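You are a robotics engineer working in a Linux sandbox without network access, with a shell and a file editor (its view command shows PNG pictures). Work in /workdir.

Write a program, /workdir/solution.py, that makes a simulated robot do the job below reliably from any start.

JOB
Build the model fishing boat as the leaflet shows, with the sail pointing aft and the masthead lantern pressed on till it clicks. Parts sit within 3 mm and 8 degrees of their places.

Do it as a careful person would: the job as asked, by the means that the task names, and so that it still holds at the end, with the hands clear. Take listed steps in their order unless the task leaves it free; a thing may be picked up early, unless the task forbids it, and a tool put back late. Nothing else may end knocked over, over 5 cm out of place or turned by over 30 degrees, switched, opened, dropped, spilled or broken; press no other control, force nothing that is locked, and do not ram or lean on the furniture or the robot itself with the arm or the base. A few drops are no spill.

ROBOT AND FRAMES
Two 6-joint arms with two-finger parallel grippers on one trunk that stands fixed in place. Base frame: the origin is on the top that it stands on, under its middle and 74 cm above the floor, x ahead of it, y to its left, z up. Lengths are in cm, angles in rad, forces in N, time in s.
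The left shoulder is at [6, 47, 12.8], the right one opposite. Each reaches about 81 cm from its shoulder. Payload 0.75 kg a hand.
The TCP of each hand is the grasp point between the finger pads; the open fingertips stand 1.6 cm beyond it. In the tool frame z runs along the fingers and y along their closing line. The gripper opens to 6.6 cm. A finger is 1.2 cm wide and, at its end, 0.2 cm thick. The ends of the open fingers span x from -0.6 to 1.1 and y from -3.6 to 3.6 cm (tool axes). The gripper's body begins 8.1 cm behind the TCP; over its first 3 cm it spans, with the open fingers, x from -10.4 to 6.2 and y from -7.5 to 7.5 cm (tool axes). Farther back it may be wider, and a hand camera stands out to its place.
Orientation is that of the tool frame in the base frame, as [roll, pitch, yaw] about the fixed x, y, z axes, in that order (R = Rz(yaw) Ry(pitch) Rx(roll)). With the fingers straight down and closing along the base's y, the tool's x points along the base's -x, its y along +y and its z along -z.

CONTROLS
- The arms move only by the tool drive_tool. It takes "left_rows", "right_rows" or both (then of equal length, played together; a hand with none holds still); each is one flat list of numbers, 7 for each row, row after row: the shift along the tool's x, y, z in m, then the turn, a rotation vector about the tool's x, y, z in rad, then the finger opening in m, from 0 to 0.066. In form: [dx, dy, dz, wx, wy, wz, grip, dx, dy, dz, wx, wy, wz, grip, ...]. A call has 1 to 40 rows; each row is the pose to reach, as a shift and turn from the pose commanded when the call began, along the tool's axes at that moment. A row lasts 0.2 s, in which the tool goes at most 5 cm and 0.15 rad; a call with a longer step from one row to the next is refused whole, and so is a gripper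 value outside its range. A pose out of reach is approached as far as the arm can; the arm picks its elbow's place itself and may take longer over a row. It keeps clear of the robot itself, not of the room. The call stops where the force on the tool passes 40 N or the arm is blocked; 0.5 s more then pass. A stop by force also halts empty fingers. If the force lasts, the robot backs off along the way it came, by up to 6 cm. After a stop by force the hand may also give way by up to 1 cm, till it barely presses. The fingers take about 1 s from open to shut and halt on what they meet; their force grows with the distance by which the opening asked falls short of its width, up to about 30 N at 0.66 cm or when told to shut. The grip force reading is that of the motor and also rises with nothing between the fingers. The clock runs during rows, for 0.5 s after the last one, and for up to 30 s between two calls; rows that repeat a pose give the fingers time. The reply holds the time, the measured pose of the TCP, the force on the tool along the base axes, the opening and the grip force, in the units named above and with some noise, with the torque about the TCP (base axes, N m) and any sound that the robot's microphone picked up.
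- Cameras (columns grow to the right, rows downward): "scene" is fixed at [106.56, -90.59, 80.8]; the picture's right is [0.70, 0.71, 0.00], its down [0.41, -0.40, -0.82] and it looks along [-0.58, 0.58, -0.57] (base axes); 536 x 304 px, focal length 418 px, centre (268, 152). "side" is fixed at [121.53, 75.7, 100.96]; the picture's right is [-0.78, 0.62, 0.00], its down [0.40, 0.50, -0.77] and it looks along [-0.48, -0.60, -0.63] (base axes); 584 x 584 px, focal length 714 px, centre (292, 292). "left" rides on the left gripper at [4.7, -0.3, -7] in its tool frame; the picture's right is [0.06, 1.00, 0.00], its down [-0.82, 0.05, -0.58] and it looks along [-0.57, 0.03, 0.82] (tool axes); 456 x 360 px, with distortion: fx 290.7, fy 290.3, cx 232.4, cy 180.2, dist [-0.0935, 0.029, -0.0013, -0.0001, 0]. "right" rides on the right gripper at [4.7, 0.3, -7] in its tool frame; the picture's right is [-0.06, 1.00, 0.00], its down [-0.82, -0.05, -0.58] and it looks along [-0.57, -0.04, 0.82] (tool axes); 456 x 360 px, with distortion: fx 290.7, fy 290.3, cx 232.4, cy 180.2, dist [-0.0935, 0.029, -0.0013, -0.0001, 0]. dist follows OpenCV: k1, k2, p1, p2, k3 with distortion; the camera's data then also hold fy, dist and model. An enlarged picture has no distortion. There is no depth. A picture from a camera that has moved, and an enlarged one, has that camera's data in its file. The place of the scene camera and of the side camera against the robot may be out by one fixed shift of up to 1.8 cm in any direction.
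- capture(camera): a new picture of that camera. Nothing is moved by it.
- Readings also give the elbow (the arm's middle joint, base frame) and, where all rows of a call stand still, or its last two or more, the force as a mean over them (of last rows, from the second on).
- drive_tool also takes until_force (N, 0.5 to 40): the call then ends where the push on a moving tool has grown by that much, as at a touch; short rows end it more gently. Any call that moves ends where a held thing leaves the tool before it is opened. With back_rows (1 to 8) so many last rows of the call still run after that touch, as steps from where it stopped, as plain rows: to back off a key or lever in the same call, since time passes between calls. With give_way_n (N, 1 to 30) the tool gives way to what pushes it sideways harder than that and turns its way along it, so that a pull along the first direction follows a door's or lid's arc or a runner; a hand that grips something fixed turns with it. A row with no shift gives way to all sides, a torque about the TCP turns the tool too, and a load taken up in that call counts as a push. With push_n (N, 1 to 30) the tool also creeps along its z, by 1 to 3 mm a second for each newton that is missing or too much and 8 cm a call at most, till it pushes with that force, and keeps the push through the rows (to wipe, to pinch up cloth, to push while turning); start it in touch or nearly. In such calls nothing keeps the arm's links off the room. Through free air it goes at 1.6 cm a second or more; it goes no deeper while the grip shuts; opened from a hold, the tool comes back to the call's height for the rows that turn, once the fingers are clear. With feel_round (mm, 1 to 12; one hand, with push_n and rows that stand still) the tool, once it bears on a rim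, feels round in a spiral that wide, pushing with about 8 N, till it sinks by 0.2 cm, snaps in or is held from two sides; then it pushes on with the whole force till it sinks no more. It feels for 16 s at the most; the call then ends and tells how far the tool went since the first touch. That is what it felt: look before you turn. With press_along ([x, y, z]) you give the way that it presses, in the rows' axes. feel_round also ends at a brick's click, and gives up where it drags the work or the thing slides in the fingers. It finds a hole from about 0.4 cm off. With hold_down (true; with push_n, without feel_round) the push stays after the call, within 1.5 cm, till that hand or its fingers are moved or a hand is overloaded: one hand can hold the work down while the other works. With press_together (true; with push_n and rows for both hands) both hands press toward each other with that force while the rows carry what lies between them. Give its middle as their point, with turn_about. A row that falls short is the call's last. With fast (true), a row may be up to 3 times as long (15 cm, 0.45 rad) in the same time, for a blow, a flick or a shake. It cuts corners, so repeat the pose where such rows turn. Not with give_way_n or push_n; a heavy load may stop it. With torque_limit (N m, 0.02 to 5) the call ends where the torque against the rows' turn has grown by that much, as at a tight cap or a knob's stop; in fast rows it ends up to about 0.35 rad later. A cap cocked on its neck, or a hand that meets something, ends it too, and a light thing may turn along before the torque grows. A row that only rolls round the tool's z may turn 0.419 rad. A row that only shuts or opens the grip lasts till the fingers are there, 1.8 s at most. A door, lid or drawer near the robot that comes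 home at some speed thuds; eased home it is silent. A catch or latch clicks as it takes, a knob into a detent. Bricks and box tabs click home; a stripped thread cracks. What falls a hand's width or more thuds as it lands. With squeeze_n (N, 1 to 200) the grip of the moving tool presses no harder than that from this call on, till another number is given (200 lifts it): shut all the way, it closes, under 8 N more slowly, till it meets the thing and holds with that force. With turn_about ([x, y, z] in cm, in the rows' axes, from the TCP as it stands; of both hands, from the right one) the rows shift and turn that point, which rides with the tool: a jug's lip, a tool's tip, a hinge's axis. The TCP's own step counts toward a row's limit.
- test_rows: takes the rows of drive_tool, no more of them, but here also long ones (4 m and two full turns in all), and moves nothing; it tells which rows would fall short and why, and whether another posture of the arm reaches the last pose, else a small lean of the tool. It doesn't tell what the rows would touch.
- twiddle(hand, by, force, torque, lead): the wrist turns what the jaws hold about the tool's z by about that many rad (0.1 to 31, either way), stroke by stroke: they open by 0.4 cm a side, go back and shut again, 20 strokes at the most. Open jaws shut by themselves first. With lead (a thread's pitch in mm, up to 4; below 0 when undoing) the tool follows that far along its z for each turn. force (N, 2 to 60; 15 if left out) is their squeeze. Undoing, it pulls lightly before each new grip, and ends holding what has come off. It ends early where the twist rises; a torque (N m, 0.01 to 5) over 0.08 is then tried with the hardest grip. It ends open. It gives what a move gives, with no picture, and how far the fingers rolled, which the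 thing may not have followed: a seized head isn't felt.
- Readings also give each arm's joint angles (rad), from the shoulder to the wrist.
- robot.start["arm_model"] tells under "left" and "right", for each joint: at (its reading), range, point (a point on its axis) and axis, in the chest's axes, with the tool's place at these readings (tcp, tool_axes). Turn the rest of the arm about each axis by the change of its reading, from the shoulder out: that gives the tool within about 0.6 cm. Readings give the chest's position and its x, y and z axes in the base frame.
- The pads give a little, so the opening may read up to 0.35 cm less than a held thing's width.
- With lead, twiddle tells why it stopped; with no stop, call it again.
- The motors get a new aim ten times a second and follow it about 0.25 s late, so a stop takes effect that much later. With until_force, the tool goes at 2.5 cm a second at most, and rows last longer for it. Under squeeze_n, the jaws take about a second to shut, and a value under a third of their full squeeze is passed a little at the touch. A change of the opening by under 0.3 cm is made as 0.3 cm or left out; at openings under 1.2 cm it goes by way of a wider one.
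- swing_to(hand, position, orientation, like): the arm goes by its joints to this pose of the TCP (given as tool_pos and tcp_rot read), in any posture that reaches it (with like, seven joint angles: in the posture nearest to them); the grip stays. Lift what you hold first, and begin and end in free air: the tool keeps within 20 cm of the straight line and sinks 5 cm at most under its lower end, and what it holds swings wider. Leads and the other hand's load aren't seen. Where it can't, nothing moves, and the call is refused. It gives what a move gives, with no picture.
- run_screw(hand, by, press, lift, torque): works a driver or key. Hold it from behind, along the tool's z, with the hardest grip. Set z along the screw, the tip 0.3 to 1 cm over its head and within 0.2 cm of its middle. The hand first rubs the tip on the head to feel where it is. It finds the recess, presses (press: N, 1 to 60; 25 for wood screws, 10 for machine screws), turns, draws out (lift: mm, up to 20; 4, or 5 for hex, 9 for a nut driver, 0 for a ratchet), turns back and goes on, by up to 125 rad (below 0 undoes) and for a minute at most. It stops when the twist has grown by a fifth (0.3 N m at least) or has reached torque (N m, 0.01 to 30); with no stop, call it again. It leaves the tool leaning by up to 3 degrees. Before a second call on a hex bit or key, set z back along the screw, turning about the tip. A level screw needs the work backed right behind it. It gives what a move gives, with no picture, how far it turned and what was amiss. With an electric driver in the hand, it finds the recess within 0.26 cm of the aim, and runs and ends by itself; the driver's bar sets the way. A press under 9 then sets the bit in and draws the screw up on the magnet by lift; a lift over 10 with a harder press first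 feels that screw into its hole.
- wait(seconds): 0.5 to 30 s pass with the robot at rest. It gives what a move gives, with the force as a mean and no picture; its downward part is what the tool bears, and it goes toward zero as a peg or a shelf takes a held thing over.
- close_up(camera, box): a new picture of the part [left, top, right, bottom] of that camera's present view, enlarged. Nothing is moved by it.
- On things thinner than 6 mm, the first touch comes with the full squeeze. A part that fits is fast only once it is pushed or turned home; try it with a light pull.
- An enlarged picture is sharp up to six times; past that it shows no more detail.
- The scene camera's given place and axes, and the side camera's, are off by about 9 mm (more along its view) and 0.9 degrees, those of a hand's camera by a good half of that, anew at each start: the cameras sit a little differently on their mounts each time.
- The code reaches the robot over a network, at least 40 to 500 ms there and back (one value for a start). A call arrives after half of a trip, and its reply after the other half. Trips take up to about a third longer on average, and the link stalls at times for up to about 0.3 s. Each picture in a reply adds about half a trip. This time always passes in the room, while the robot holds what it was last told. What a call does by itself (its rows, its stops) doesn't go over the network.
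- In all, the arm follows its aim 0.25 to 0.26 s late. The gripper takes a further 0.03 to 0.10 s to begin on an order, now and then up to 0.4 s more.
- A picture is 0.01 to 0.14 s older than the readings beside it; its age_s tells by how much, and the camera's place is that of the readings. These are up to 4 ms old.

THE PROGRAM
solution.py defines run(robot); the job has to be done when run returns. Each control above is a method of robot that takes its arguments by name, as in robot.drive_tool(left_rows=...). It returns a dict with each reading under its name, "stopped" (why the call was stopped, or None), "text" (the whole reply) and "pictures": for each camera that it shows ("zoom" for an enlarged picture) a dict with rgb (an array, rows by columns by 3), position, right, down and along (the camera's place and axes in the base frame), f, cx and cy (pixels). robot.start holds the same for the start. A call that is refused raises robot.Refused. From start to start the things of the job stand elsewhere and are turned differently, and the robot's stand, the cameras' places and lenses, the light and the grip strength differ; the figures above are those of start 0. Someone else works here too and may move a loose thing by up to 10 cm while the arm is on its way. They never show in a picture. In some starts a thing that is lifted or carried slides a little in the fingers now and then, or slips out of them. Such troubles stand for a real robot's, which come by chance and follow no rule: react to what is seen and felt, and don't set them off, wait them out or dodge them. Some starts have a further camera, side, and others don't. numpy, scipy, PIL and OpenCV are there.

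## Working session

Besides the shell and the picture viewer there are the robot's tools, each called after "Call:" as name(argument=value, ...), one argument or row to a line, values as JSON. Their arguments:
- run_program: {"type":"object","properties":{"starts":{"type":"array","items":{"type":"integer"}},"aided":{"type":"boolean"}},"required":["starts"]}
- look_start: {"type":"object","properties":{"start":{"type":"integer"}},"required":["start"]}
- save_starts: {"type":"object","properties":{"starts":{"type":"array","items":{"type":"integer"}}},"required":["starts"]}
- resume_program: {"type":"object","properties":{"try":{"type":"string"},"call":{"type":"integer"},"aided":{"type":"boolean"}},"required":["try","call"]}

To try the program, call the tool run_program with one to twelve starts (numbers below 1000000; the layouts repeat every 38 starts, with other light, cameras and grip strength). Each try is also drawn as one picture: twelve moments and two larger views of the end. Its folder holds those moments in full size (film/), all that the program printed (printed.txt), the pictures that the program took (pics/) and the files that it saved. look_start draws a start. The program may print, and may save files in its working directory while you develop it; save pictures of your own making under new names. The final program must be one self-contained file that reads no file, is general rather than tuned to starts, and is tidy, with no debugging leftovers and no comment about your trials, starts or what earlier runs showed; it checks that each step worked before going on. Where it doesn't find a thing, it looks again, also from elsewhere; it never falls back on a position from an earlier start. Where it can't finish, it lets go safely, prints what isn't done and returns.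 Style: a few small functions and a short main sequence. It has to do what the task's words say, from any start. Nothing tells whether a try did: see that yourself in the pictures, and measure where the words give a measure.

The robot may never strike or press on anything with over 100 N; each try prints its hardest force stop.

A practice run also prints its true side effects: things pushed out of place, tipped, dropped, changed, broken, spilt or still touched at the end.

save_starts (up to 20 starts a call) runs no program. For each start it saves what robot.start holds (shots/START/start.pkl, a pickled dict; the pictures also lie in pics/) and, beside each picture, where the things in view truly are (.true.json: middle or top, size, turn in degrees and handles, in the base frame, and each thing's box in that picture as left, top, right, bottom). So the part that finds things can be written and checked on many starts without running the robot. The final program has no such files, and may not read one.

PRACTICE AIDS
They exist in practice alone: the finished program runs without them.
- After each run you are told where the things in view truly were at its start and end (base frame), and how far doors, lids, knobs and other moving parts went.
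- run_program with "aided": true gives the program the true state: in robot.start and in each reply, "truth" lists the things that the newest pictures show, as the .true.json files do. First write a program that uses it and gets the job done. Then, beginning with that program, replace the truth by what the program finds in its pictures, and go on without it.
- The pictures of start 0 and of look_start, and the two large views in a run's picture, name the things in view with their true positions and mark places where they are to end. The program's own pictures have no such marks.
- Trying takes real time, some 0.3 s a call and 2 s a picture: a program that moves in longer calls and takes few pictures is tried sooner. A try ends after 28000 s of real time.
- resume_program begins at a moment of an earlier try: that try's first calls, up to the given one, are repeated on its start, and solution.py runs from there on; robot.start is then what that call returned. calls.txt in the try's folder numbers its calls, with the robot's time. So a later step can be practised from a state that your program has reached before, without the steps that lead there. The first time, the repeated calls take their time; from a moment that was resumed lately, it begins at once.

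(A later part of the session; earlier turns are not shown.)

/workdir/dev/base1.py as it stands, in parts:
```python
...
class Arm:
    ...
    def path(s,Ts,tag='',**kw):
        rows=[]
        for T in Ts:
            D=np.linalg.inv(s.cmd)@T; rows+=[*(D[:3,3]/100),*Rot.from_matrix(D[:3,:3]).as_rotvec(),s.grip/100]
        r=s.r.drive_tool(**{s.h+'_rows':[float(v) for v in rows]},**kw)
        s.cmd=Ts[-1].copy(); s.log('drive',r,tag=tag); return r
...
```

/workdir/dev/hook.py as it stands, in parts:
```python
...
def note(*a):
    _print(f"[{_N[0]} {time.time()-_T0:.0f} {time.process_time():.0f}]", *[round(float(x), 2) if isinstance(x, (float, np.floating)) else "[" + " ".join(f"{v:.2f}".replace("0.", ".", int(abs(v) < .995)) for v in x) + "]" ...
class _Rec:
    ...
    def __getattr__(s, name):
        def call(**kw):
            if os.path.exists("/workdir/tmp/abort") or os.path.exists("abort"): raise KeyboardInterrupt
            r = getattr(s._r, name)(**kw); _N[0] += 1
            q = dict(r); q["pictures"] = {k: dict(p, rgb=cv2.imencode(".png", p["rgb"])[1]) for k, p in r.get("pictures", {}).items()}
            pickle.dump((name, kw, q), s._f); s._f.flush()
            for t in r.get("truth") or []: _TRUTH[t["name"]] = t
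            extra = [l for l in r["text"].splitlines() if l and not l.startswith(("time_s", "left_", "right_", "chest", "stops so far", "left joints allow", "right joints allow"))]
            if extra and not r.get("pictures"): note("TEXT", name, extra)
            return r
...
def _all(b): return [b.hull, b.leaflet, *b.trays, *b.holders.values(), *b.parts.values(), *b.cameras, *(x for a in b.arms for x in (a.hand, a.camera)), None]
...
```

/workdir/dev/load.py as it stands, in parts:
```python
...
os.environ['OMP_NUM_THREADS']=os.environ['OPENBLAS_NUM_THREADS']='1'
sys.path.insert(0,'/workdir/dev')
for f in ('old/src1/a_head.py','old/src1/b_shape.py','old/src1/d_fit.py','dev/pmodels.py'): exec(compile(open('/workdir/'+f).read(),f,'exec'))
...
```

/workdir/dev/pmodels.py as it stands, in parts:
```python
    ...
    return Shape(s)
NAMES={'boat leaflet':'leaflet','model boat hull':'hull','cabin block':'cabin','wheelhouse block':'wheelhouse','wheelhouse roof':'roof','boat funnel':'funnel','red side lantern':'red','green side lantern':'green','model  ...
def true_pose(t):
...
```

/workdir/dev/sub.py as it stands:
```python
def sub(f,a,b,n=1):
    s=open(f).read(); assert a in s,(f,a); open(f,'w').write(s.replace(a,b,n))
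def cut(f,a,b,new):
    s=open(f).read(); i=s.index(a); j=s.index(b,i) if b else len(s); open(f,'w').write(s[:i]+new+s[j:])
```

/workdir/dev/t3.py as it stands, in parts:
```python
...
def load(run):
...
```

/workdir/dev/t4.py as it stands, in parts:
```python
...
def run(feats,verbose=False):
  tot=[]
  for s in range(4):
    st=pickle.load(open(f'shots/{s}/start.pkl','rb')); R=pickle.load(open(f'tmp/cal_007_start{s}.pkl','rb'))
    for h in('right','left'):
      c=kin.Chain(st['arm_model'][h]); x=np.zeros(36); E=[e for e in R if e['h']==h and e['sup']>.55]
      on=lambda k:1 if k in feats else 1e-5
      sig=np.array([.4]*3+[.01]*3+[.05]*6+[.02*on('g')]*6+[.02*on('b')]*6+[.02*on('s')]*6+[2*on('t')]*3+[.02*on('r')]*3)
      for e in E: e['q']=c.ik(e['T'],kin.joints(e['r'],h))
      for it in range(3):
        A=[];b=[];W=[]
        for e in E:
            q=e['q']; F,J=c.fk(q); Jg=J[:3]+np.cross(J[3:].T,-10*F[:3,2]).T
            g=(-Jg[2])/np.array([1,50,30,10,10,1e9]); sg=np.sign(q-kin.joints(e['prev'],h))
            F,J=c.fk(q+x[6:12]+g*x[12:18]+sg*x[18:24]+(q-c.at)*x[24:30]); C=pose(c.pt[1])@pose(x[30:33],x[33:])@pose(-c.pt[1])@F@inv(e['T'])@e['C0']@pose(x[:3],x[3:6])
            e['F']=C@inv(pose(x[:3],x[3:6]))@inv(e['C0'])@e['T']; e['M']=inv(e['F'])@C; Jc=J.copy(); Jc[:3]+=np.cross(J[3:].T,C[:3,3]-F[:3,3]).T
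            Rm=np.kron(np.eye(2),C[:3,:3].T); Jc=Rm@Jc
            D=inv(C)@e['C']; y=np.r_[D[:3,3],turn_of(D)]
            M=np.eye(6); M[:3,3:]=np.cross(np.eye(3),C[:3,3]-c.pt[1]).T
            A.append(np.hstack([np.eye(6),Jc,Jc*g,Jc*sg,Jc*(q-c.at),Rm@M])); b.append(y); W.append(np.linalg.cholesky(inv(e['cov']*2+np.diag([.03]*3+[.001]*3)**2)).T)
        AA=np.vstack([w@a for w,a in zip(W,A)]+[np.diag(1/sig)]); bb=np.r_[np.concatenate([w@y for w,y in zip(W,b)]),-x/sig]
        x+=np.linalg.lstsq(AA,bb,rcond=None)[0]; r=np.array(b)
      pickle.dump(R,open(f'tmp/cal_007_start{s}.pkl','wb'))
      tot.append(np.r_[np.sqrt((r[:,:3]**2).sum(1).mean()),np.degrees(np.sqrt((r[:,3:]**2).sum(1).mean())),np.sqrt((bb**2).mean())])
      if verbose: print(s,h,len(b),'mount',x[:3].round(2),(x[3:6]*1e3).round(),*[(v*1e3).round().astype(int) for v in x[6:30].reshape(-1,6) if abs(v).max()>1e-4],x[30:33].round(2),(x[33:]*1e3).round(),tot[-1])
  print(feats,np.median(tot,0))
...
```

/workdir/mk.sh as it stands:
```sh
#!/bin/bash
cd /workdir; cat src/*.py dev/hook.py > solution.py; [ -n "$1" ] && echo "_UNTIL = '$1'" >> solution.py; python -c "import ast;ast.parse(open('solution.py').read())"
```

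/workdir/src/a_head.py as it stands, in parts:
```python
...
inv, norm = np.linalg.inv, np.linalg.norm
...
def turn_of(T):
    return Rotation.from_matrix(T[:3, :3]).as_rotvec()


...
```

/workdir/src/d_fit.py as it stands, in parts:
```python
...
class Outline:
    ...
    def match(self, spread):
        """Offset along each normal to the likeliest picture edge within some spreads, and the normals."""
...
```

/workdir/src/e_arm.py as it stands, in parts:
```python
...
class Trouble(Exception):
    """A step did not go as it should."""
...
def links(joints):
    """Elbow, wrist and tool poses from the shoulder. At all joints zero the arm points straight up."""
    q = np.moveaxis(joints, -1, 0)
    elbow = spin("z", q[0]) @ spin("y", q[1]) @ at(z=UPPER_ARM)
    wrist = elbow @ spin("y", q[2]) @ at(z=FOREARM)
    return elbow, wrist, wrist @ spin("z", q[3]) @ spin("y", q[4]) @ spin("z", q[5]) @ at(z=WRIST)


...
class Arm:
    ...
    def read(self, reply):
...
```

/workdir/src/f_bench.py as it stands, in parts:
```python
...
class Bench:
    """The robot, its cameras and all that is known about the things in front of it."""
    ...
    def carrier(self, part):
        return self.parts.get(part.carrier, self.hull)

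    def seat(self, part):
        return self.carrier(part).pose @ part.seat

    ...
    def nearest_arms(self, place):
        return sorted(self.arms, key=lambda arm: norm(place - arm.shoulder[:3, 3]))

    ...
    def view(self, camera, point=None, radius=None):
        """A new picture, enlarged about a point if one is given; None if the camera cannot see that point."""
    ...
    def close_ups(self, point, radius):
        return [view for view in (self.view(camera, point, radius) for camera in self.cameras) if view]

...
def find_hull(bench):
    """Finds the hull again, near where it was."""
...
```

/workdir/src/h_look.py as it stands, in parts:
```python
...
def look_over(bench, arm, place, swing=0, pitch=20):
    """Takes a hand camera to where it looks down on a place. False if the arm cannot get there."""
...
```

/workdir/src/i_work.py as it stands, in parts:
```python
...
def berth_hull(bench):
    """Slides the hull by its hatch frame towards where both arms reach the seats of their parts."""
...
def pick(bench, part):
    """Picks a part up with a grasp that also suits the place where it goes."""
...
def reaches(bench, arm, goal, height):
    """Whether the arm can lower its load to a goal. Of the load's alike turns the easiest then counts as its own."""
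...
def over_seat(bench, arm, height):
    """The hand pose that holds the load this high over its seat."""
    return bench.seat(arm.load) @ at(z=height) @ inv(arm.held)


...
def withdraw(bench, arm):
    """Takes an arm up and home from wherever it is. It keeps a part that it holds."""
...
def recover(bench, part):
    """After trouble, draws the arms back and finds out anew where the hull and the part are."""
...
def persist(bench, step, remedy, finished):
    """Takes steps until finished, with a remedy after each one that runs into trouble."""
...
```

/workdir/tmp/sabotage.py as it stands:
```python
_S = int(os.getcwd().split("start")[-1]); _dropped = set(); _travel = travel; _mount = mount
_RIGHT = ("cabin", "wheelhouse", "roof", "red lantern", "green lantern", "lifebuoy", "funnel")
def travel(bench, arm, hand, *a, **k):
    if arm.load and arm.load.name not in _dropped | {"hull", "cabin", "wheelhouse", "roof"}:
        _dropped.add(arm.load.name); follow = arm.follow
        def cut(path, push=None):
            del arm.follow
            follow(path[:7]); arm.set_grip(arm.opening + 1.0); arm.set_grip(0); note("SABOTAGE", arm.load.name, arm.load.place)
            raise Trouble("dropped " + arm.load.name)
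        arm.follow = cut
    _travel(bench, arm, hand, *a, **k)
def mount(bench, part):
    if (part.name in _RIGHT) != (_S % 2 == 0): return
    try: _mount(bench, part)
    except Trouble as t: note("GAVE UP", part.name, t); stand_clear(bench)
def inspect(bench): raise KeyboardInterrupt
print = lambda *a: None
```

View /workdir/tmp/a.png

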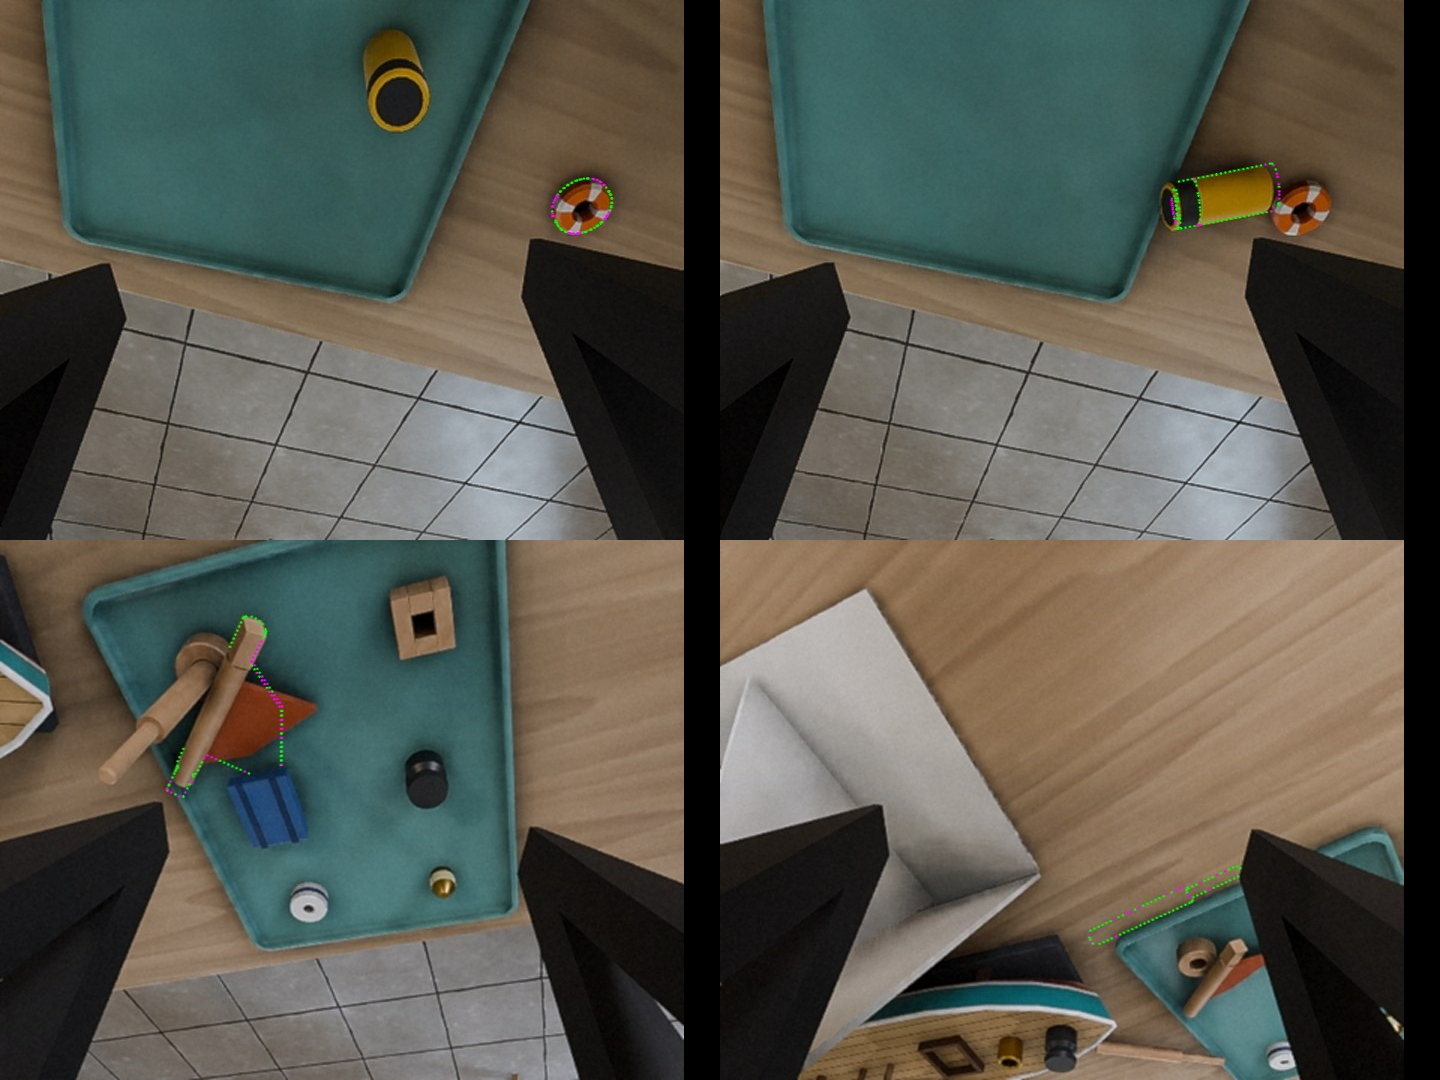

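```bash
cd /workdir && cat runs/023_*/notes.txt runs/024_*/notes.txt | grep -E "^\[1?[0-9] " | grep seek | sed -E 's/^\[[0-9 ]+\] *seek //; s/\[[^]]*\]/|/' | python -c "
import sys,collections,numpy as np
D=collections.defaultdict(list)
for l in sys.stdin:
    n,r=l.split('|'); r=r.split(); D[n.strip()].append((float(r[1]),float(r[2])))
for n,v in D.items():
    v=np.array(v); v=v[:len(v)//2*2].reshape(-1,2,2); m=v[...,0]*v[...,1]**2; k=m.argmax(1); g=v[np.arange(len(v)),k]
    print(f'{n:17s}',len(v),'score',g[:,0].min(),g[:,0].mean().round(2),'support',g[:,1].min(),g[:,1].mean().round(2),'merit min',m.max(1).min().round(2),'wrong max',m.min(1).max().round(2))
"; cat runs/023_*/notes.txt | grep "  look" | sed -E 's/^\[[0-9 ]+\] *look //' | python -c "
import sys,re,collections,numpy as np
D=collections.defaultdict(list)
for l in sys.stdin:
    m=re.match(r'([a-z ]+) ([0-9.]+) ',l); D[m[1]].append(float(m[2]))
for n,v in D.items(): print(f'{n:17s}',len(v),np.percentile(v,[0,5,50]).round(2))
"; grep -h -B12 -A3 "left the\|TROUBLE" runs/023_start123/notes.txt runs/023_start147/notes.txt | grep -E "TEXT|TROUBLE|sighting" | cut -c1-220; python -c "
import json;print(json.load(open('/workdir/start0/pics/000_side.true.json'))[:2] if __import__('os').path.exists('/workdir/start0/pics/000_side.true.json') else json.load(open(sorted(__import__('glob').glob('/workdir/shots/0/pics/*side.true.json'))[0])))" | cut -c1-900
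```

```text
sail              10 score 0.59 0.6 support 0.77 0.78 merit min 0.35 wrong max 0.06
foremast          10 score 0.61 0.64 support 0.77 0.79 merit min 0.38 wrong max 0.06
roof              10 score 0.31 0.49 support 0.78 0.8 merit min 0.2 wrong max 0.01
cabin             10 score 0.59 0.68 support 0.79 0.83 merit min 0.4 wrong max 0.04
wheelhouse        10 score 0.5 0.58 support 0.77 0.8 merit min 0.32 wrong max 0.07
hatch cover       10 score 0.41 0.52 support 0.72 0.75 merit min 0.21 wrong max 0.11
funnel            10 score 0.63 0.65 support 0.75 0.8 merit min 0.35 wrong max 0.03
capstan           10 score 0.5 0.55 support 0.63 0.73 merit min 0.2 wrong max 0.05
lifebuoy          10 score 0.37 0.41 support 0.8 0.81 merit min 0.25 wrong max 0.05
barrel            10 score 0.61 0.66 support 0.73 0.77 merit min 0.33 wrong max 0.05
masthead lantern  10 score 0.45 0.5 support 0.75 0.78 merit min 0.25 wrong max 0.08
red lantern       10 score 0.5 0.56 support 0.74 0.78 merit min 0.29 wrong max 0.02
green lantern     10 score 0.53 0.59 support 0.74 0.77 merit min 0.31 wrong max 0.02
hull              31 [0.32 0.78 0.81]
cabin             53 [0.77 0.78 0.81]
wheelhouse        54 [0.74 0.75 0.79]
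roof              53 [0.64 0.65 0.73]
red lantern       49 [0.57 0.63 0.77]
green lantern     48 [0.67 0.71 0.76]
lifebuoy          49 [0.58 0.61 0.75]
funnel            50 [0.7  0.73 0.76]
sail              53 [0.69 0.71 0.76]
hatch cover       57 [0.65 0.68 0.73]
capstan           50 [0.06 0.7  0.75]
foremast          51 [0.73 0.74 0.78]
barrel            50 [0.7  0.7  0.75]
masthead lantern  53 [0.61 0.65 0.72]
[99 472 72] TEXT drive_tool ['stopped in row 8 (right hand): the held thing left the tool; the commanded pose is now the measured one']
[99 472 72] TROUBLE stopped in row 8 (right hand): the held thing left the tool
[110 495 74]  sighting cabin 0.13 [39.14 -1.03 6.15] 4.7
[112 498 74]  sighting cabin 0.07 [50.91 -32.02 7.34] 1.9
[167 717 111] TEXT drive_tool ['stopped in row 10 (right hand): the held thing left the tool; the commanded pose is now the measured one']
[167 717 111] TROUBLE stopped in row 10 (right hand): the held thing left the tool
[178 743 113]  sighting wheelhouse 0.08 [39.02 -1.19 8.64] 1.45
[180 746 113]  sighting wheelhouse 0.06 [49.33 -30.90 4.54] 2.93
[162 614 80] TEXT drive_tool ['stopped in row 8 (right hand): the held thing left the tool; the commanded pose is now the measured one']
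[162 614 80] TROUBLE stopped in row 8 (right hand): the held thing left the tool
[173 634 81]  sighting roof 0.1 [37.88 -4.78 11.39] 3.25
[175 637 82]  sighting roof 0.06 [52.49 -33.70 9.72] 1.66
{'time_s': 0.0, 'things': [{'name': 'model boat hull', 'centre': [49.0, -5.0, 6.2], 'size': [31.0, 11.0, 12.3], 'yaw': 90.0, 'tilt': 0, 'foot_top_z': [0.0, 12.3], 'box': [257, 277, 370, 385]}, {'name': 'cabin block', 'centre': [47.8, -39.9, 1.7], 'size': [6.0, 5.0, 2.4], 'yaw': 93.0, 'tilt': 0, 'foot_top_z': [0.5, 2.9], 'box': [208, 243, 240, 270]}, {'name': 'wheelhouse block', 'centre': [47.3, -30.9, 1.9], 'size': [4.6, 4.0, 2.8], 'yaw': 93.0, 'tilt': 0, 'foot_top_z': [0.5, 3.3], 'box': [234, 260, 261, 285]}, {'name': 'wheelhouse roof', 'centre': [56.3, -39.5, 1.7], 'size': [6.6, 5.4, 2.3], 'yaw': 93.0, 'tilt': 0, 'foot_top_z': [0.5, 2.8], 'box': [177, 260, 213, 286]}, {'name': 'boat funnel', 'centre': [55.3, -30.5, 3.1], 'size': [2.4, 2.4, 5.2], 'yaw': 93.0, 'tilt': 0, 'foot_top_z': [0.5, 5.7], 'box': [213, 270, 225, 295]}, {'name': 'red side lantern', 'centre': [64.4, -41.1, 1.4], 'si
```

```bash
cd /workdir && cp -r src old/src_024 && cat > dev/sab_data.py <<'E'
# drops every part once and records pictures for offline work on the finder
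_S = int(os.getcwd().split("start")[-1]); _rng = np.random.default_rng(_S); _ref = []
_NAMES={'cabin':'cabin block','wheelhouse':'wheelhouse block','roof':'wheelhouse roof','funnel':'boat funnel','red lantern':'red side lantern','green lantern':'green side lantern','lifebuoy':'model lifebuoy','foremast':'foremast','sail':'mizzen sail','hatch cover':'hatch cover','capstan':'model capstan','barrel':'lookout barrel','masthead lantern':'masthead lantern'}
Bench.seat = lambda b, p: b.hull.pose @ (p.seat if p.carrier == "hull" else b.carrier(p).seat @ p.seat)
def _pack(v): return dict(camera=v.camera.name, rgb=cv2.imencode(".png", v.rgb.astype(np.uint8))[1], f=v.focal[0], fy=v.focal[1], cx=v.centre[0] + .5, cy=v.centre[1] + .5, dist=v.lens)
def _state(b): A = _all(b); return [(x.local, A.index(x.parent)) for x in A[:-1]]
def mount(bench, part):
    try:
        while bench.hull_moves_left: berth_hull(bench)
        if not _ref: _ref.extend(_pack(bench.view(c)) for c in bench.cameras); pickle.dump(bench.robot.start, open("start.pkl", "wb"))
        origin = part.pose
        pick(bench, part); arm = next(a for a in bench.arms if a.load)
        reaches(bench, arm, bench.seat(part), part.travel + 2); drive = arm.drive
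        def cut(aims):
            del arm.drive; k = min(len(aims) - 2, int(_rng.integers(3, 13)))
            steps = inv(links(arm.aim)[2]) @ links(np.array(aims[:k + 2]))[2]
            arm.read(arm.robot.drive_tool(**{arm.side + "_rows": [float(v) for i, s in enumerate(steps) for v in (*s[:3, 3] / 100, *turn_of(s), (i >= k - 1) * min(arm.opening + 1.0, 6.6) / 100)]}))
            arm.aim = aims[k + 1]; arm.grip = min(arm.opening + 1, 6.6); raise Trouble("dropped")
        arm.drive = cut
        travel(bench, arm, over_seat(bench, arm, part.travel + 2))
    except Trouble as t:
        if str(t) != "dropped": note("TROUBLE", part.name, t)
    last = part.pose
    for a in bench.arms: a.__dict__.pop("drive", None); a.load = None
    part.parent = part.local = None
    try:
        for a in bench.arms: withdraw(bench, a)
        find_hull(bench); _TRUTH.pop(_NAMES[part.name], None)
        D = dict(name=part.name, ref=_ref, last=last, origin=origin, whole=[_pack(bench.view(c)) for c in bench.cameras], state=_state(bench))
        t = D["truth"] = _TRUTH.get(_NAMES[part.name]); D["all"] = dict(_TRUTH)
        note("DROP", part.name, last[:3, 3], t and (t["centre"], t["tilt"], t["foot_top_z"]))
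        if t:
            c = np.array(t["centre"]) + _rng.normal(size=3) * (.7, .7, 0)
            D["tight"] = [_pack(v) for v in bench.close_ups(c, 1.5 * part.shape.radius + 3)]
            arm = bench.nearest_arms(c)[0]; c[2] = t["foot_top_z"][0]
            if look_over(bench, arm, c, pitch=10):
                D["hand"] = [_pack(v) for v in (bench.view(arm.camera), bench.view(arm.camera, c, 1.5 * part.shape.radius + 3)) if v]; D["state2"] = _state(bench); D["opening"] = arm.opening
        pickle.dump(D, open(f"drop_{part.name.replace(' ', '_')}.pkl", "wb"))
    except Trouble as t: note("TROUBLE2", part.name, t)
def inspect(bench): raise KeyboardInterrupt
print = lambda *a: None
E
cp dev/sab_data.py tmp/sabotage.py
python - <<'E'
import sys; sys.path.insert(0,'/workdir/dev')
from sub import *
sub('/workdir/dev/hook.py','pickle.dump((name, kw, q), s._f); s._f.flush()','pickle.dump((name, kw, dict(q, pictures={}) if os.path.exists("/workdir/tmp/light") else q), s._f); s._f.flush()')
E
touch tmp/light; rm -f tmp/abort tmp/stop; ./mk.sh
```

```text
(no output)
```

Call:
run_program(
  starts=[6,9,14,17,20,25],
  aided=true,
)

```text
start 6: the program ran to its end; ended at 245 s after 92 calls; force stops 0; side effects: none; picture: runs/025_start6/film.png
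truly, at the start (base frame, cm): model boat hull middle [51.6, -6.3, 6.2], turned 165.0 degrees; cabin block middle [43.0, -33.2, 1.7], turned 89.0 degrees; wheelhouse block middle [43.2, -24.2, 1.9], turned 89.0 degrees; wheelhouse roof middle [51.5, -33.3, 1.7], turned 89.0 degrees; boat funnel middle [51.2, -24.3, 3.1], turned 89.0 degrees; red side lantern middle [59.5, -35.4, 1.4], turned 89.0 degrees; green side lantern middle [59.6, -29.9, 1.4], turned 89.0 degrees; model lifebuoy middle [59.7, -23.9, 1.0], turned 89.0 degrees; foremast middle [43.7, 29.4, 6.5], turned 87.0 degrees; mizzen sail middle [44.1, 37.9, 6.0], turned 87.0 degrees; hatch cover middle [52.2, 29.4, 1.4], turned 87.0 degrees; model capstan middle [52.7, 38.9, 1.8], turned 87.0 degrees; lookout barrel middle [60.7, 29.0, 1.2], turned 87.0 degrees; masthead lantern middle [61.2, 38.5, 1.6], turned 87.0 degrees; boat leaflet middle [20.9, -7.0, 13.3], turned 86.0 degrees; teal parts tray middle [51.1, -29.3, 0.6], turned 89.0 degrees
truly, at the end (base frame, cm): model boat hull middle [40.0, 6.9, 6.2], turned 85.0 degrees; cabin block middle [43.5, -36.4, 2.1], turned -103.0 degrees; wheelhouse block middle [43.2, -24.2, 1.9], turned 89.0 degrees; wheelhouse roof middle [51.5, -33.3, 1.7], turned 89.0 degrees; boat funnel middle [51.2, -24.3, 3.1], turned 89.0 degrees; red side lantern middle [59.5, -35.4, 1.4], turned 89.0 degrees; green side lantern middle [59.6, -29.9, 1.4], turned 89.0 degrees; model lifebuoy middle [59.7, -23.9, 1.0], turned 89.0 degrees; foremast middle [43.7, 29.4, 6.5], turned 87.0 degrees; mizzen sail middle [44.1, 37.9, 6.0], turned 87.0 degrees; hatch cover middle [52.2, 29.4, 1.4], turned 87.0 degrees; model capstan middle [52.7, 38.9, 1.8], turned 87.0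 degrees; lookout barrel middle [60.7, 29.0, 1.2], turned 87.0 degrees; masthead lantern middle [61.2, 38.5, 1.6], turned 87.0 degrees; teal parts tray middle [52.4, 33.9, 1.2], turned 87.0 degrees; teal parts tray middle [51.1, -29.3, 0.6], turned 89.0 degrees

start 9: the program ran to its end; ended at 281 s after 101 calls; force stops 0; side effects: none; picture: runs/025_start9/film.png
truly, at the start (base frame, cm): model boat hull middle [49.1, -12.1, 6.2], turned 17.0 degrees; cabin block middle [47.5, -41.0, 1.7], turned 89.0 degrees; wheelhouse block middle [47.7, -32.0, 1.9], turned 89.0 degrees; wheelhouse roof middle [56.0, -41.2, 1.7], turned 89.0 degrees; boat funnel middle [55.7, -32.2, 3.1], turned 89.0 degrees; red side lantern middle [63.9, -43.4, 1.4], turned 89.0 degrees; green side lantern middle [64.1, -37.9, 1.4], turned 89.0 degrees; model lifebuoy middle [64.2, -31.9, 1.0], turned 89.0 degrees; foremast middle [46.3, 22.7, 6.5], turned 89.0 degrees; mizzen sail middle [46.5, 31.3, 6.0], turned 89.0 degrees; hatch cover middle [54.8, 23.1, 1.4], turned 89.0 degrees; model capstan middle [55.0, 32.6, 1.8], turned 89.0 degrees; lookout barrel middle [63.3, 23.0, 1.2], turned 89.0 degrees; masthead lantern middle [63.5, 32.5, 1.6], turned 89.0 degrees; boat leaflet middle [19.7, -10.0, 13.3], turned 86.0 degrees; teal parts tray middle [54.9, 27.6, 1.2], turned 89.0 degrees
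truly, at the end (base frame, cm): model boat hull middle [38.9, 2.6, 6.2], turned 78.0 degrees; cabin block middle [49.4, -40.7, 3.5], turned -175.0 degrees; wheelhouse block middle [47.8, -32.0, 1.9], turned 89.0 degrees; wheelhouse roof middle [56.0, -41.2, 1.7], turned 89.0 degrees; boat funnel middle [55.7, -32.2, 3.1], turned 89.0 degrees; red side lantern middle [63.9, -43.4, 1.4], turned 89.0 degrees; green side lantern middle [64.1, -37.9, 1.4], turned 89.0 degrees; model lifebuoy middle [64.2, -31.9, 1.0], turned 89.0 degrees; foremast middle [46.3, 22.7, 6.5], turned 89.0 degrees; mizzen sail middle [46.5, 31.3, 6.0], turned 89.0 degrees; hatch cover middle [54.8, 23.1, 1.4], turned 89.0 degrees; model capstan middle [55.0, 32.6, 1.8], turned 89.0 degrees; lookout barrel middle [63.3, 23.0, 1.2], turned 89.0 degrees; masthead lantern middle [63.5, 32.5, 1.6], turned 89.0 degrees; teal parts tray middle [55.6, -37.2, 0.6], turned 89.0 degrees; teal parts tray middle [54.9, 27.6, 1.2], turned 89.0 degrees

start 14: the program ran to its end; ended at 239 s after 90 calls; force stops 0; side effects: none; picture: runs/025_start14/film.png
truly, at the start (base frame, cm): model boat hull middle [48.7, -9.6, 6.2], turned 168.0 degrees; cabin block middle [44.0, -35.9, 1.7], turned 80.0 degrees; wheelhouse block middle [45.5, -27.1, 1.9], turned 80.0 degrees; wheelhouse roof middle [52.4, -37.4, 1.7], turned 80.0 degrees; boat funnel middle [53.4, -28.4, 3.1], turned 80.0 degrees; red side lantern middle [60.0, -40.7, 1.4], turned 80.0 degrees; green side lantern middle [60.9, -35.3, 1.4], turned 80.0 degrees; model lifebuoy middle [61.9, -29.3, 1.0], turned 80.0 degrees; foremast middle [46.1, 23.3, 6.5], turned 85.0 degrees; mizzen sail middle [46.9, 31.8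, 6.0], turned 85.0 degrees; hatch cover middle [54.6, 23.0, 1.4], turned 85.0 degrees; model capstan middle [55.5, 32.5, 1.8], turned 85.0 degrees; lookout barrel middle [63.1, 22.3, 1.2], turned 85.0 degrees; masthead lantern middle [64.0, 31.7, 1.6], turned 85.0 degrees; boat leaflet middle [19.0, -3.8, 13.3], turned 91.0 degrees; teal parts tray middle [55.0, 27.5, 1.2], turned 85.0 degrees
truly, at the end (base frame, cm): model boat hull middle [39.3, 3.4, 6.2], turned 79.0 degrees; cabin block middle [44.9, -33.4, 1.7], turned 80.0 degrees; wheelhouse block middle [45.5, -27.1, 1.9], turned 80.0 degrees; wheelhouse roof middle [52.4, -37.4, 1.7], turned 80.0 degrees; boat funnel middle [53.4, -28.4, 3.1], turned 80.0 degrees; red side lantern middle [60.0, -40.7, 1.4], turned 80.0 degrees; green side lantern middle [60.9, -35.3, 1.4], turned 80.0 degrees; model lifebuoy middle [61.9, -29.3, 1.0], turned 80.0 degrees; foremast middle [46.1, 23.3, 6.5], turned 85.0 degrees; mizzen sail middle [46.9, 31.8, 6.0], turned 85.0 degrees; hatch cover middle [54.6, 23.0, 1.4], turned 85.0 degrees; model capstan middle [55.5, 32.5, 1.8], turned 85.0 degrees; lookout barrel middle [63.1, 22.3, 1.2], turned 85.0 degrees; masthead lantern middle [64.0, 31.7, 1.6], turned 85.0 degrees; teal parts tray middle [52.6, -33.3, 0.6], turned 80.0 degrees; teal parts tray middle [55.0, 27.5, 1.2], turned 85.0 degrees

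start 17: the program ran to its end; ended at 126 s after 44 calls; force stops 0; side effects: none; picture: runs/025_start17/film.png
truly, at the start (base frame, cm): model boat hull middle [51.3, 2.8, 6.2], turned -9.0 degrees; cabin block middle [46.9, -27.7, 1.7], turned 84.0 degrees; wheelhouse block middle [47.8, -18.7, 1.9], turned 84.0 degrees; wheelhouse roof middle [55.4, -28.5, 1.7], turned 84.0 degrees; boat funnel middle [55.7, -19.5, 3.1], turned 84.0 degrees; red side lantern middle [63.1, -31.3, 1.4], turned 84.0 degrees; green side lantern middle [63.7, -25.8, 1.4], turned 84.0 degrees; model lifebuoy middle [64.2, -19.8, 1.0], turned 84.0 degrees; foremast middle [43.5, 31.0, 6.5], turned 90.0 degrees; mizzen sail middle [43.5, 39.5, 6.0], turned 90.0 degrees; hatch cover middle [52.0, 31.5, 1.4], turned 90.0 degrees; model capstan middle [52.0, 41.0, 1.8], turned 90.0 degrees; lookout barrel middle [60.5, 31.5, 1.2], turned 90.0 degrees; masthead lantern middle [60.5, 41.0, 1.6], turned 90.0 degrees; boat leaflet middle [18.9, 3.7, 13.3], turned 96.0 degrees; teal parts tray middle [52.0, 36.0, 1.2], turned 90.0 degrees
truly, at the end (base frame, cm): model boat hull middle [45.2, 5.8, 6.2], turned -9.0 degrees; cabin block middle [46.9, -27.7, 1.7], turned 84.0 degrees; wheelhouse block middle [47.8, -18.7, 1.9], turned 84.0 degrees; wheelhouse roof middle [55.4, -28.5, 1.7], turned 84.0 degrees; boat funnel middle [55.7, -19.5, 3.1], turned 84.0 degrees; red side lantern middle [63.1, -31.3, 1.4], turned 84.0 degrees; green side lantern middle [63.7, -25.8, 1.4], turned 84.0 degrees; model lifebuoy middle [64.2, -19.8, 1.0], turned 84.0 degrees; foremast middle [43.5, 31.0, 6.5], turned 90.0 degrees; mizzen sail middle [43.5, 39.5, 6.0],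 turned 90.0 degrees; hatch cover middle [52.0, 31.5, 1.4], turned 90.0 degrees; model capstan middle [52.0, 41.0, 1.8], turned 90.0 degrees; lookout barrel middle [60.5, 31.5, 1.2], turned 90.0 degrees; masthead lantern middle [60.5, 41.0, 1.6], turned 90.0 degrees; teal parts tray middle [52.0, 36.0, 1.2], turned 90.0 degrees; teal parts tray middle [55.3, -24.5, 0.6], turned 84.0 degrees

start 20: the program ran to its end; ended at 280 s after 90 calls; force stops 0; side effects: none; picture: runs/025_start20/film.png
truly, at the start (base frame, cm): model boat hull middle [49.0, -6.8, 6.2], turned 170.0 degrees; cabin block middle [47.0, -32.3, 1.7], turned 90.0 degrees; wheelhouse block middle [47.0, -23.3, 1.9], turned 90.0 degrees; wheelhouse roof middle [55.5, -32.3, 1.7], turned 90.0 degrees; boat funnel middle [55.0, -23.3, 3.1], turned 90.0 degrees; red side lantern middle [63.5, -34.2, 1.4], turned 90.0 degrees; green side lantern middle [63.5, -28.7, 1.4], turned 90.0 degrees; model lifebuoy middle [63.5, -22.7, 1.0], turned 90.0 degrees; foremast middle [43.8, 28.3, 6.5], turned 86.0 degrees; mizzen sail middle [44.4, 36.8, 6.0], turned 86.0 degrees; hatch cover middle [52.3, 28.2, 1.4], turned 86.0 degrees; model capstan middle [53.0, 37.7, 1.8], turned 86.0 degrees; lookout barrel middle [60.8, 27.6, 1.2], turned 86.0 degrees; masthead lantern middle [61.5, 37.0, 1.6], turned 86.0 degrees; boat leaflet middle [20.4, 3.6, 13.3], turned 88.0 degrees; teal parts tray middle [52.7, 32.7, 1.2], turned 86.0 degrees
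truly, at the end (base frame, cm): model boat hull middle [41.1, 4.4, 6.2], turned 75.0 degrees; cabin block middle [50.3, -25.6, 3.1], turned -95.0 degrees; wheelhouse block middle [46.6, -23.3, 1.9], turned 84.0 degrees; wheelhouse roof middle [55.5, -32.3, 1.7], turned 90.0 degrees; boat funnel middle [55.0, -23.3, 3.1], turned 90.0 degrees; red side lantern middle [63.5, -34.2, 1.4], turned 90.0 degrees; green side lantern middle [63.5, -28.7, 1.4], turned 90.0 degrees; model lifebuoy middle [63.5, -22.7, 1.0], turned 90.0 degrees; foremast middle [43.8, 28.3, 6.5], turned 86.0 degrees; mizzen sail middle [44.4, 36.8, 6.0], turned 86.0 degrees; hatch cover middle [52.3, 28.2, 1.4], turned 86.0 degrees; model capstan middle [53.0, 37.7, 1.8], turned 86.0 degrees; lookout barrel middle [60.8, 27.6, 1.2], turned 86.0 degrees; masthead lantern middle [61.5, 37.0, 1.6], turned 86.0 degrees; teal parts tray middle [52.7, 32.7, 1.2], turned 86.0 degrees; teal parts tray middle [55.0, -28.3, 0.6], turned 90.0 degrees

start 25: the program ran to its end; ended at 197 s after 73 calls; force stops 0; side effects: none; picture: runs/025_start25/film.png
truly, at the start (base frame, cm): model boat hull middle [49.0, -5.0, 6.2], turned 90.0 degrees; cabin block middle [44.6, -38.2, 1.7], turned 88.0 degrees; wheelhouse block middle [44.9, -29.2, 1.9], turned 88.0 degrees; wheelhouse roof middle [53.1, -38.5, 1.7], turned 88.0 degrees; boat funnel middle [52.9, -29.5, 3.1], turned 88.0 degrees; red side lantern middle [61.0, -40.8, 1.4], turned 88.0 degrees; green side lantern middle [61.2, -35.3, 1.4], turned 88.0 degrees; model lifebuoy middle [61.5, -29.3, 1.0], turned 88.0 degrees; foremast middle [44.6, 21.9, 6.5], turned 89.0 degrees; mizzen sail middle [44.8, 30.4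, 6.0], turned 89.0 degrees; hatch cover middle [53.1, 22.3, 1.4], turned 89.0 degrees; model capstan middle [53.3, 31.8, 1.8], turned 89.0 degrees; lookout barrel middle [61.6, 22.1, 1.2], turned 89.0 degrees; masthead lantern middle [61.8, 31.6, 1.6], turned 89.0 degrees; boat leaflet middle [18.7, -8.8, 13.3], turned 93.0 degrees; teal parts tray middle [53.2, 26.8, 1.2], turned 89.0 degrees
truly, at the end (base frame, cm): model boat hull middle [40.8, 1.2, 6.2], turned 73.0 degrees; cabin block middle [47.2, -33.4, 3.3], turned 95.0 degrees; wheelhouse block middle [44.9, -29.1, 1.9], turned 88.0 degrees; wheelhouse roof middle [53.1, -38.5, 1.7], turned 88.0 degrees; boat funnel middle [52.9, -29.5, 3.1], turned 88.0 degrees; red side lantern middle [61.0, -40.8, 1.4], turned 88.0 degrees; green side lantern middle [61.2, -35.3, 1.4], turned 88.0 degrees; model lifebuoy middle [61.5, -29.3, 1.0], turned 88.0 degrees; foremast middle [44.6, 21.9, 6.5], turned 89.0 degrees; mizzen sail middle [44.8, 30.4, 6.0], turned 89.0 degrees; hatch cover middle [53.1, 22.3, 1.4], turned 89.0 degrees; model capstan middle [53.3, 31.8, 1.8], turned 89.0 degrees; lookout barrel middle [61.6, 22.1, 1.2], turned 89.0 degrees; masthead lantern middle [61.8, 31.6, 1.6], turned 89.0 degrees; teal parts tray middle [52.8, -34.5, 0.6], turned 88.0 degrees; teal parts tray middle [53.2, 26.8, 1.2], turned 89.0 degrees
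```

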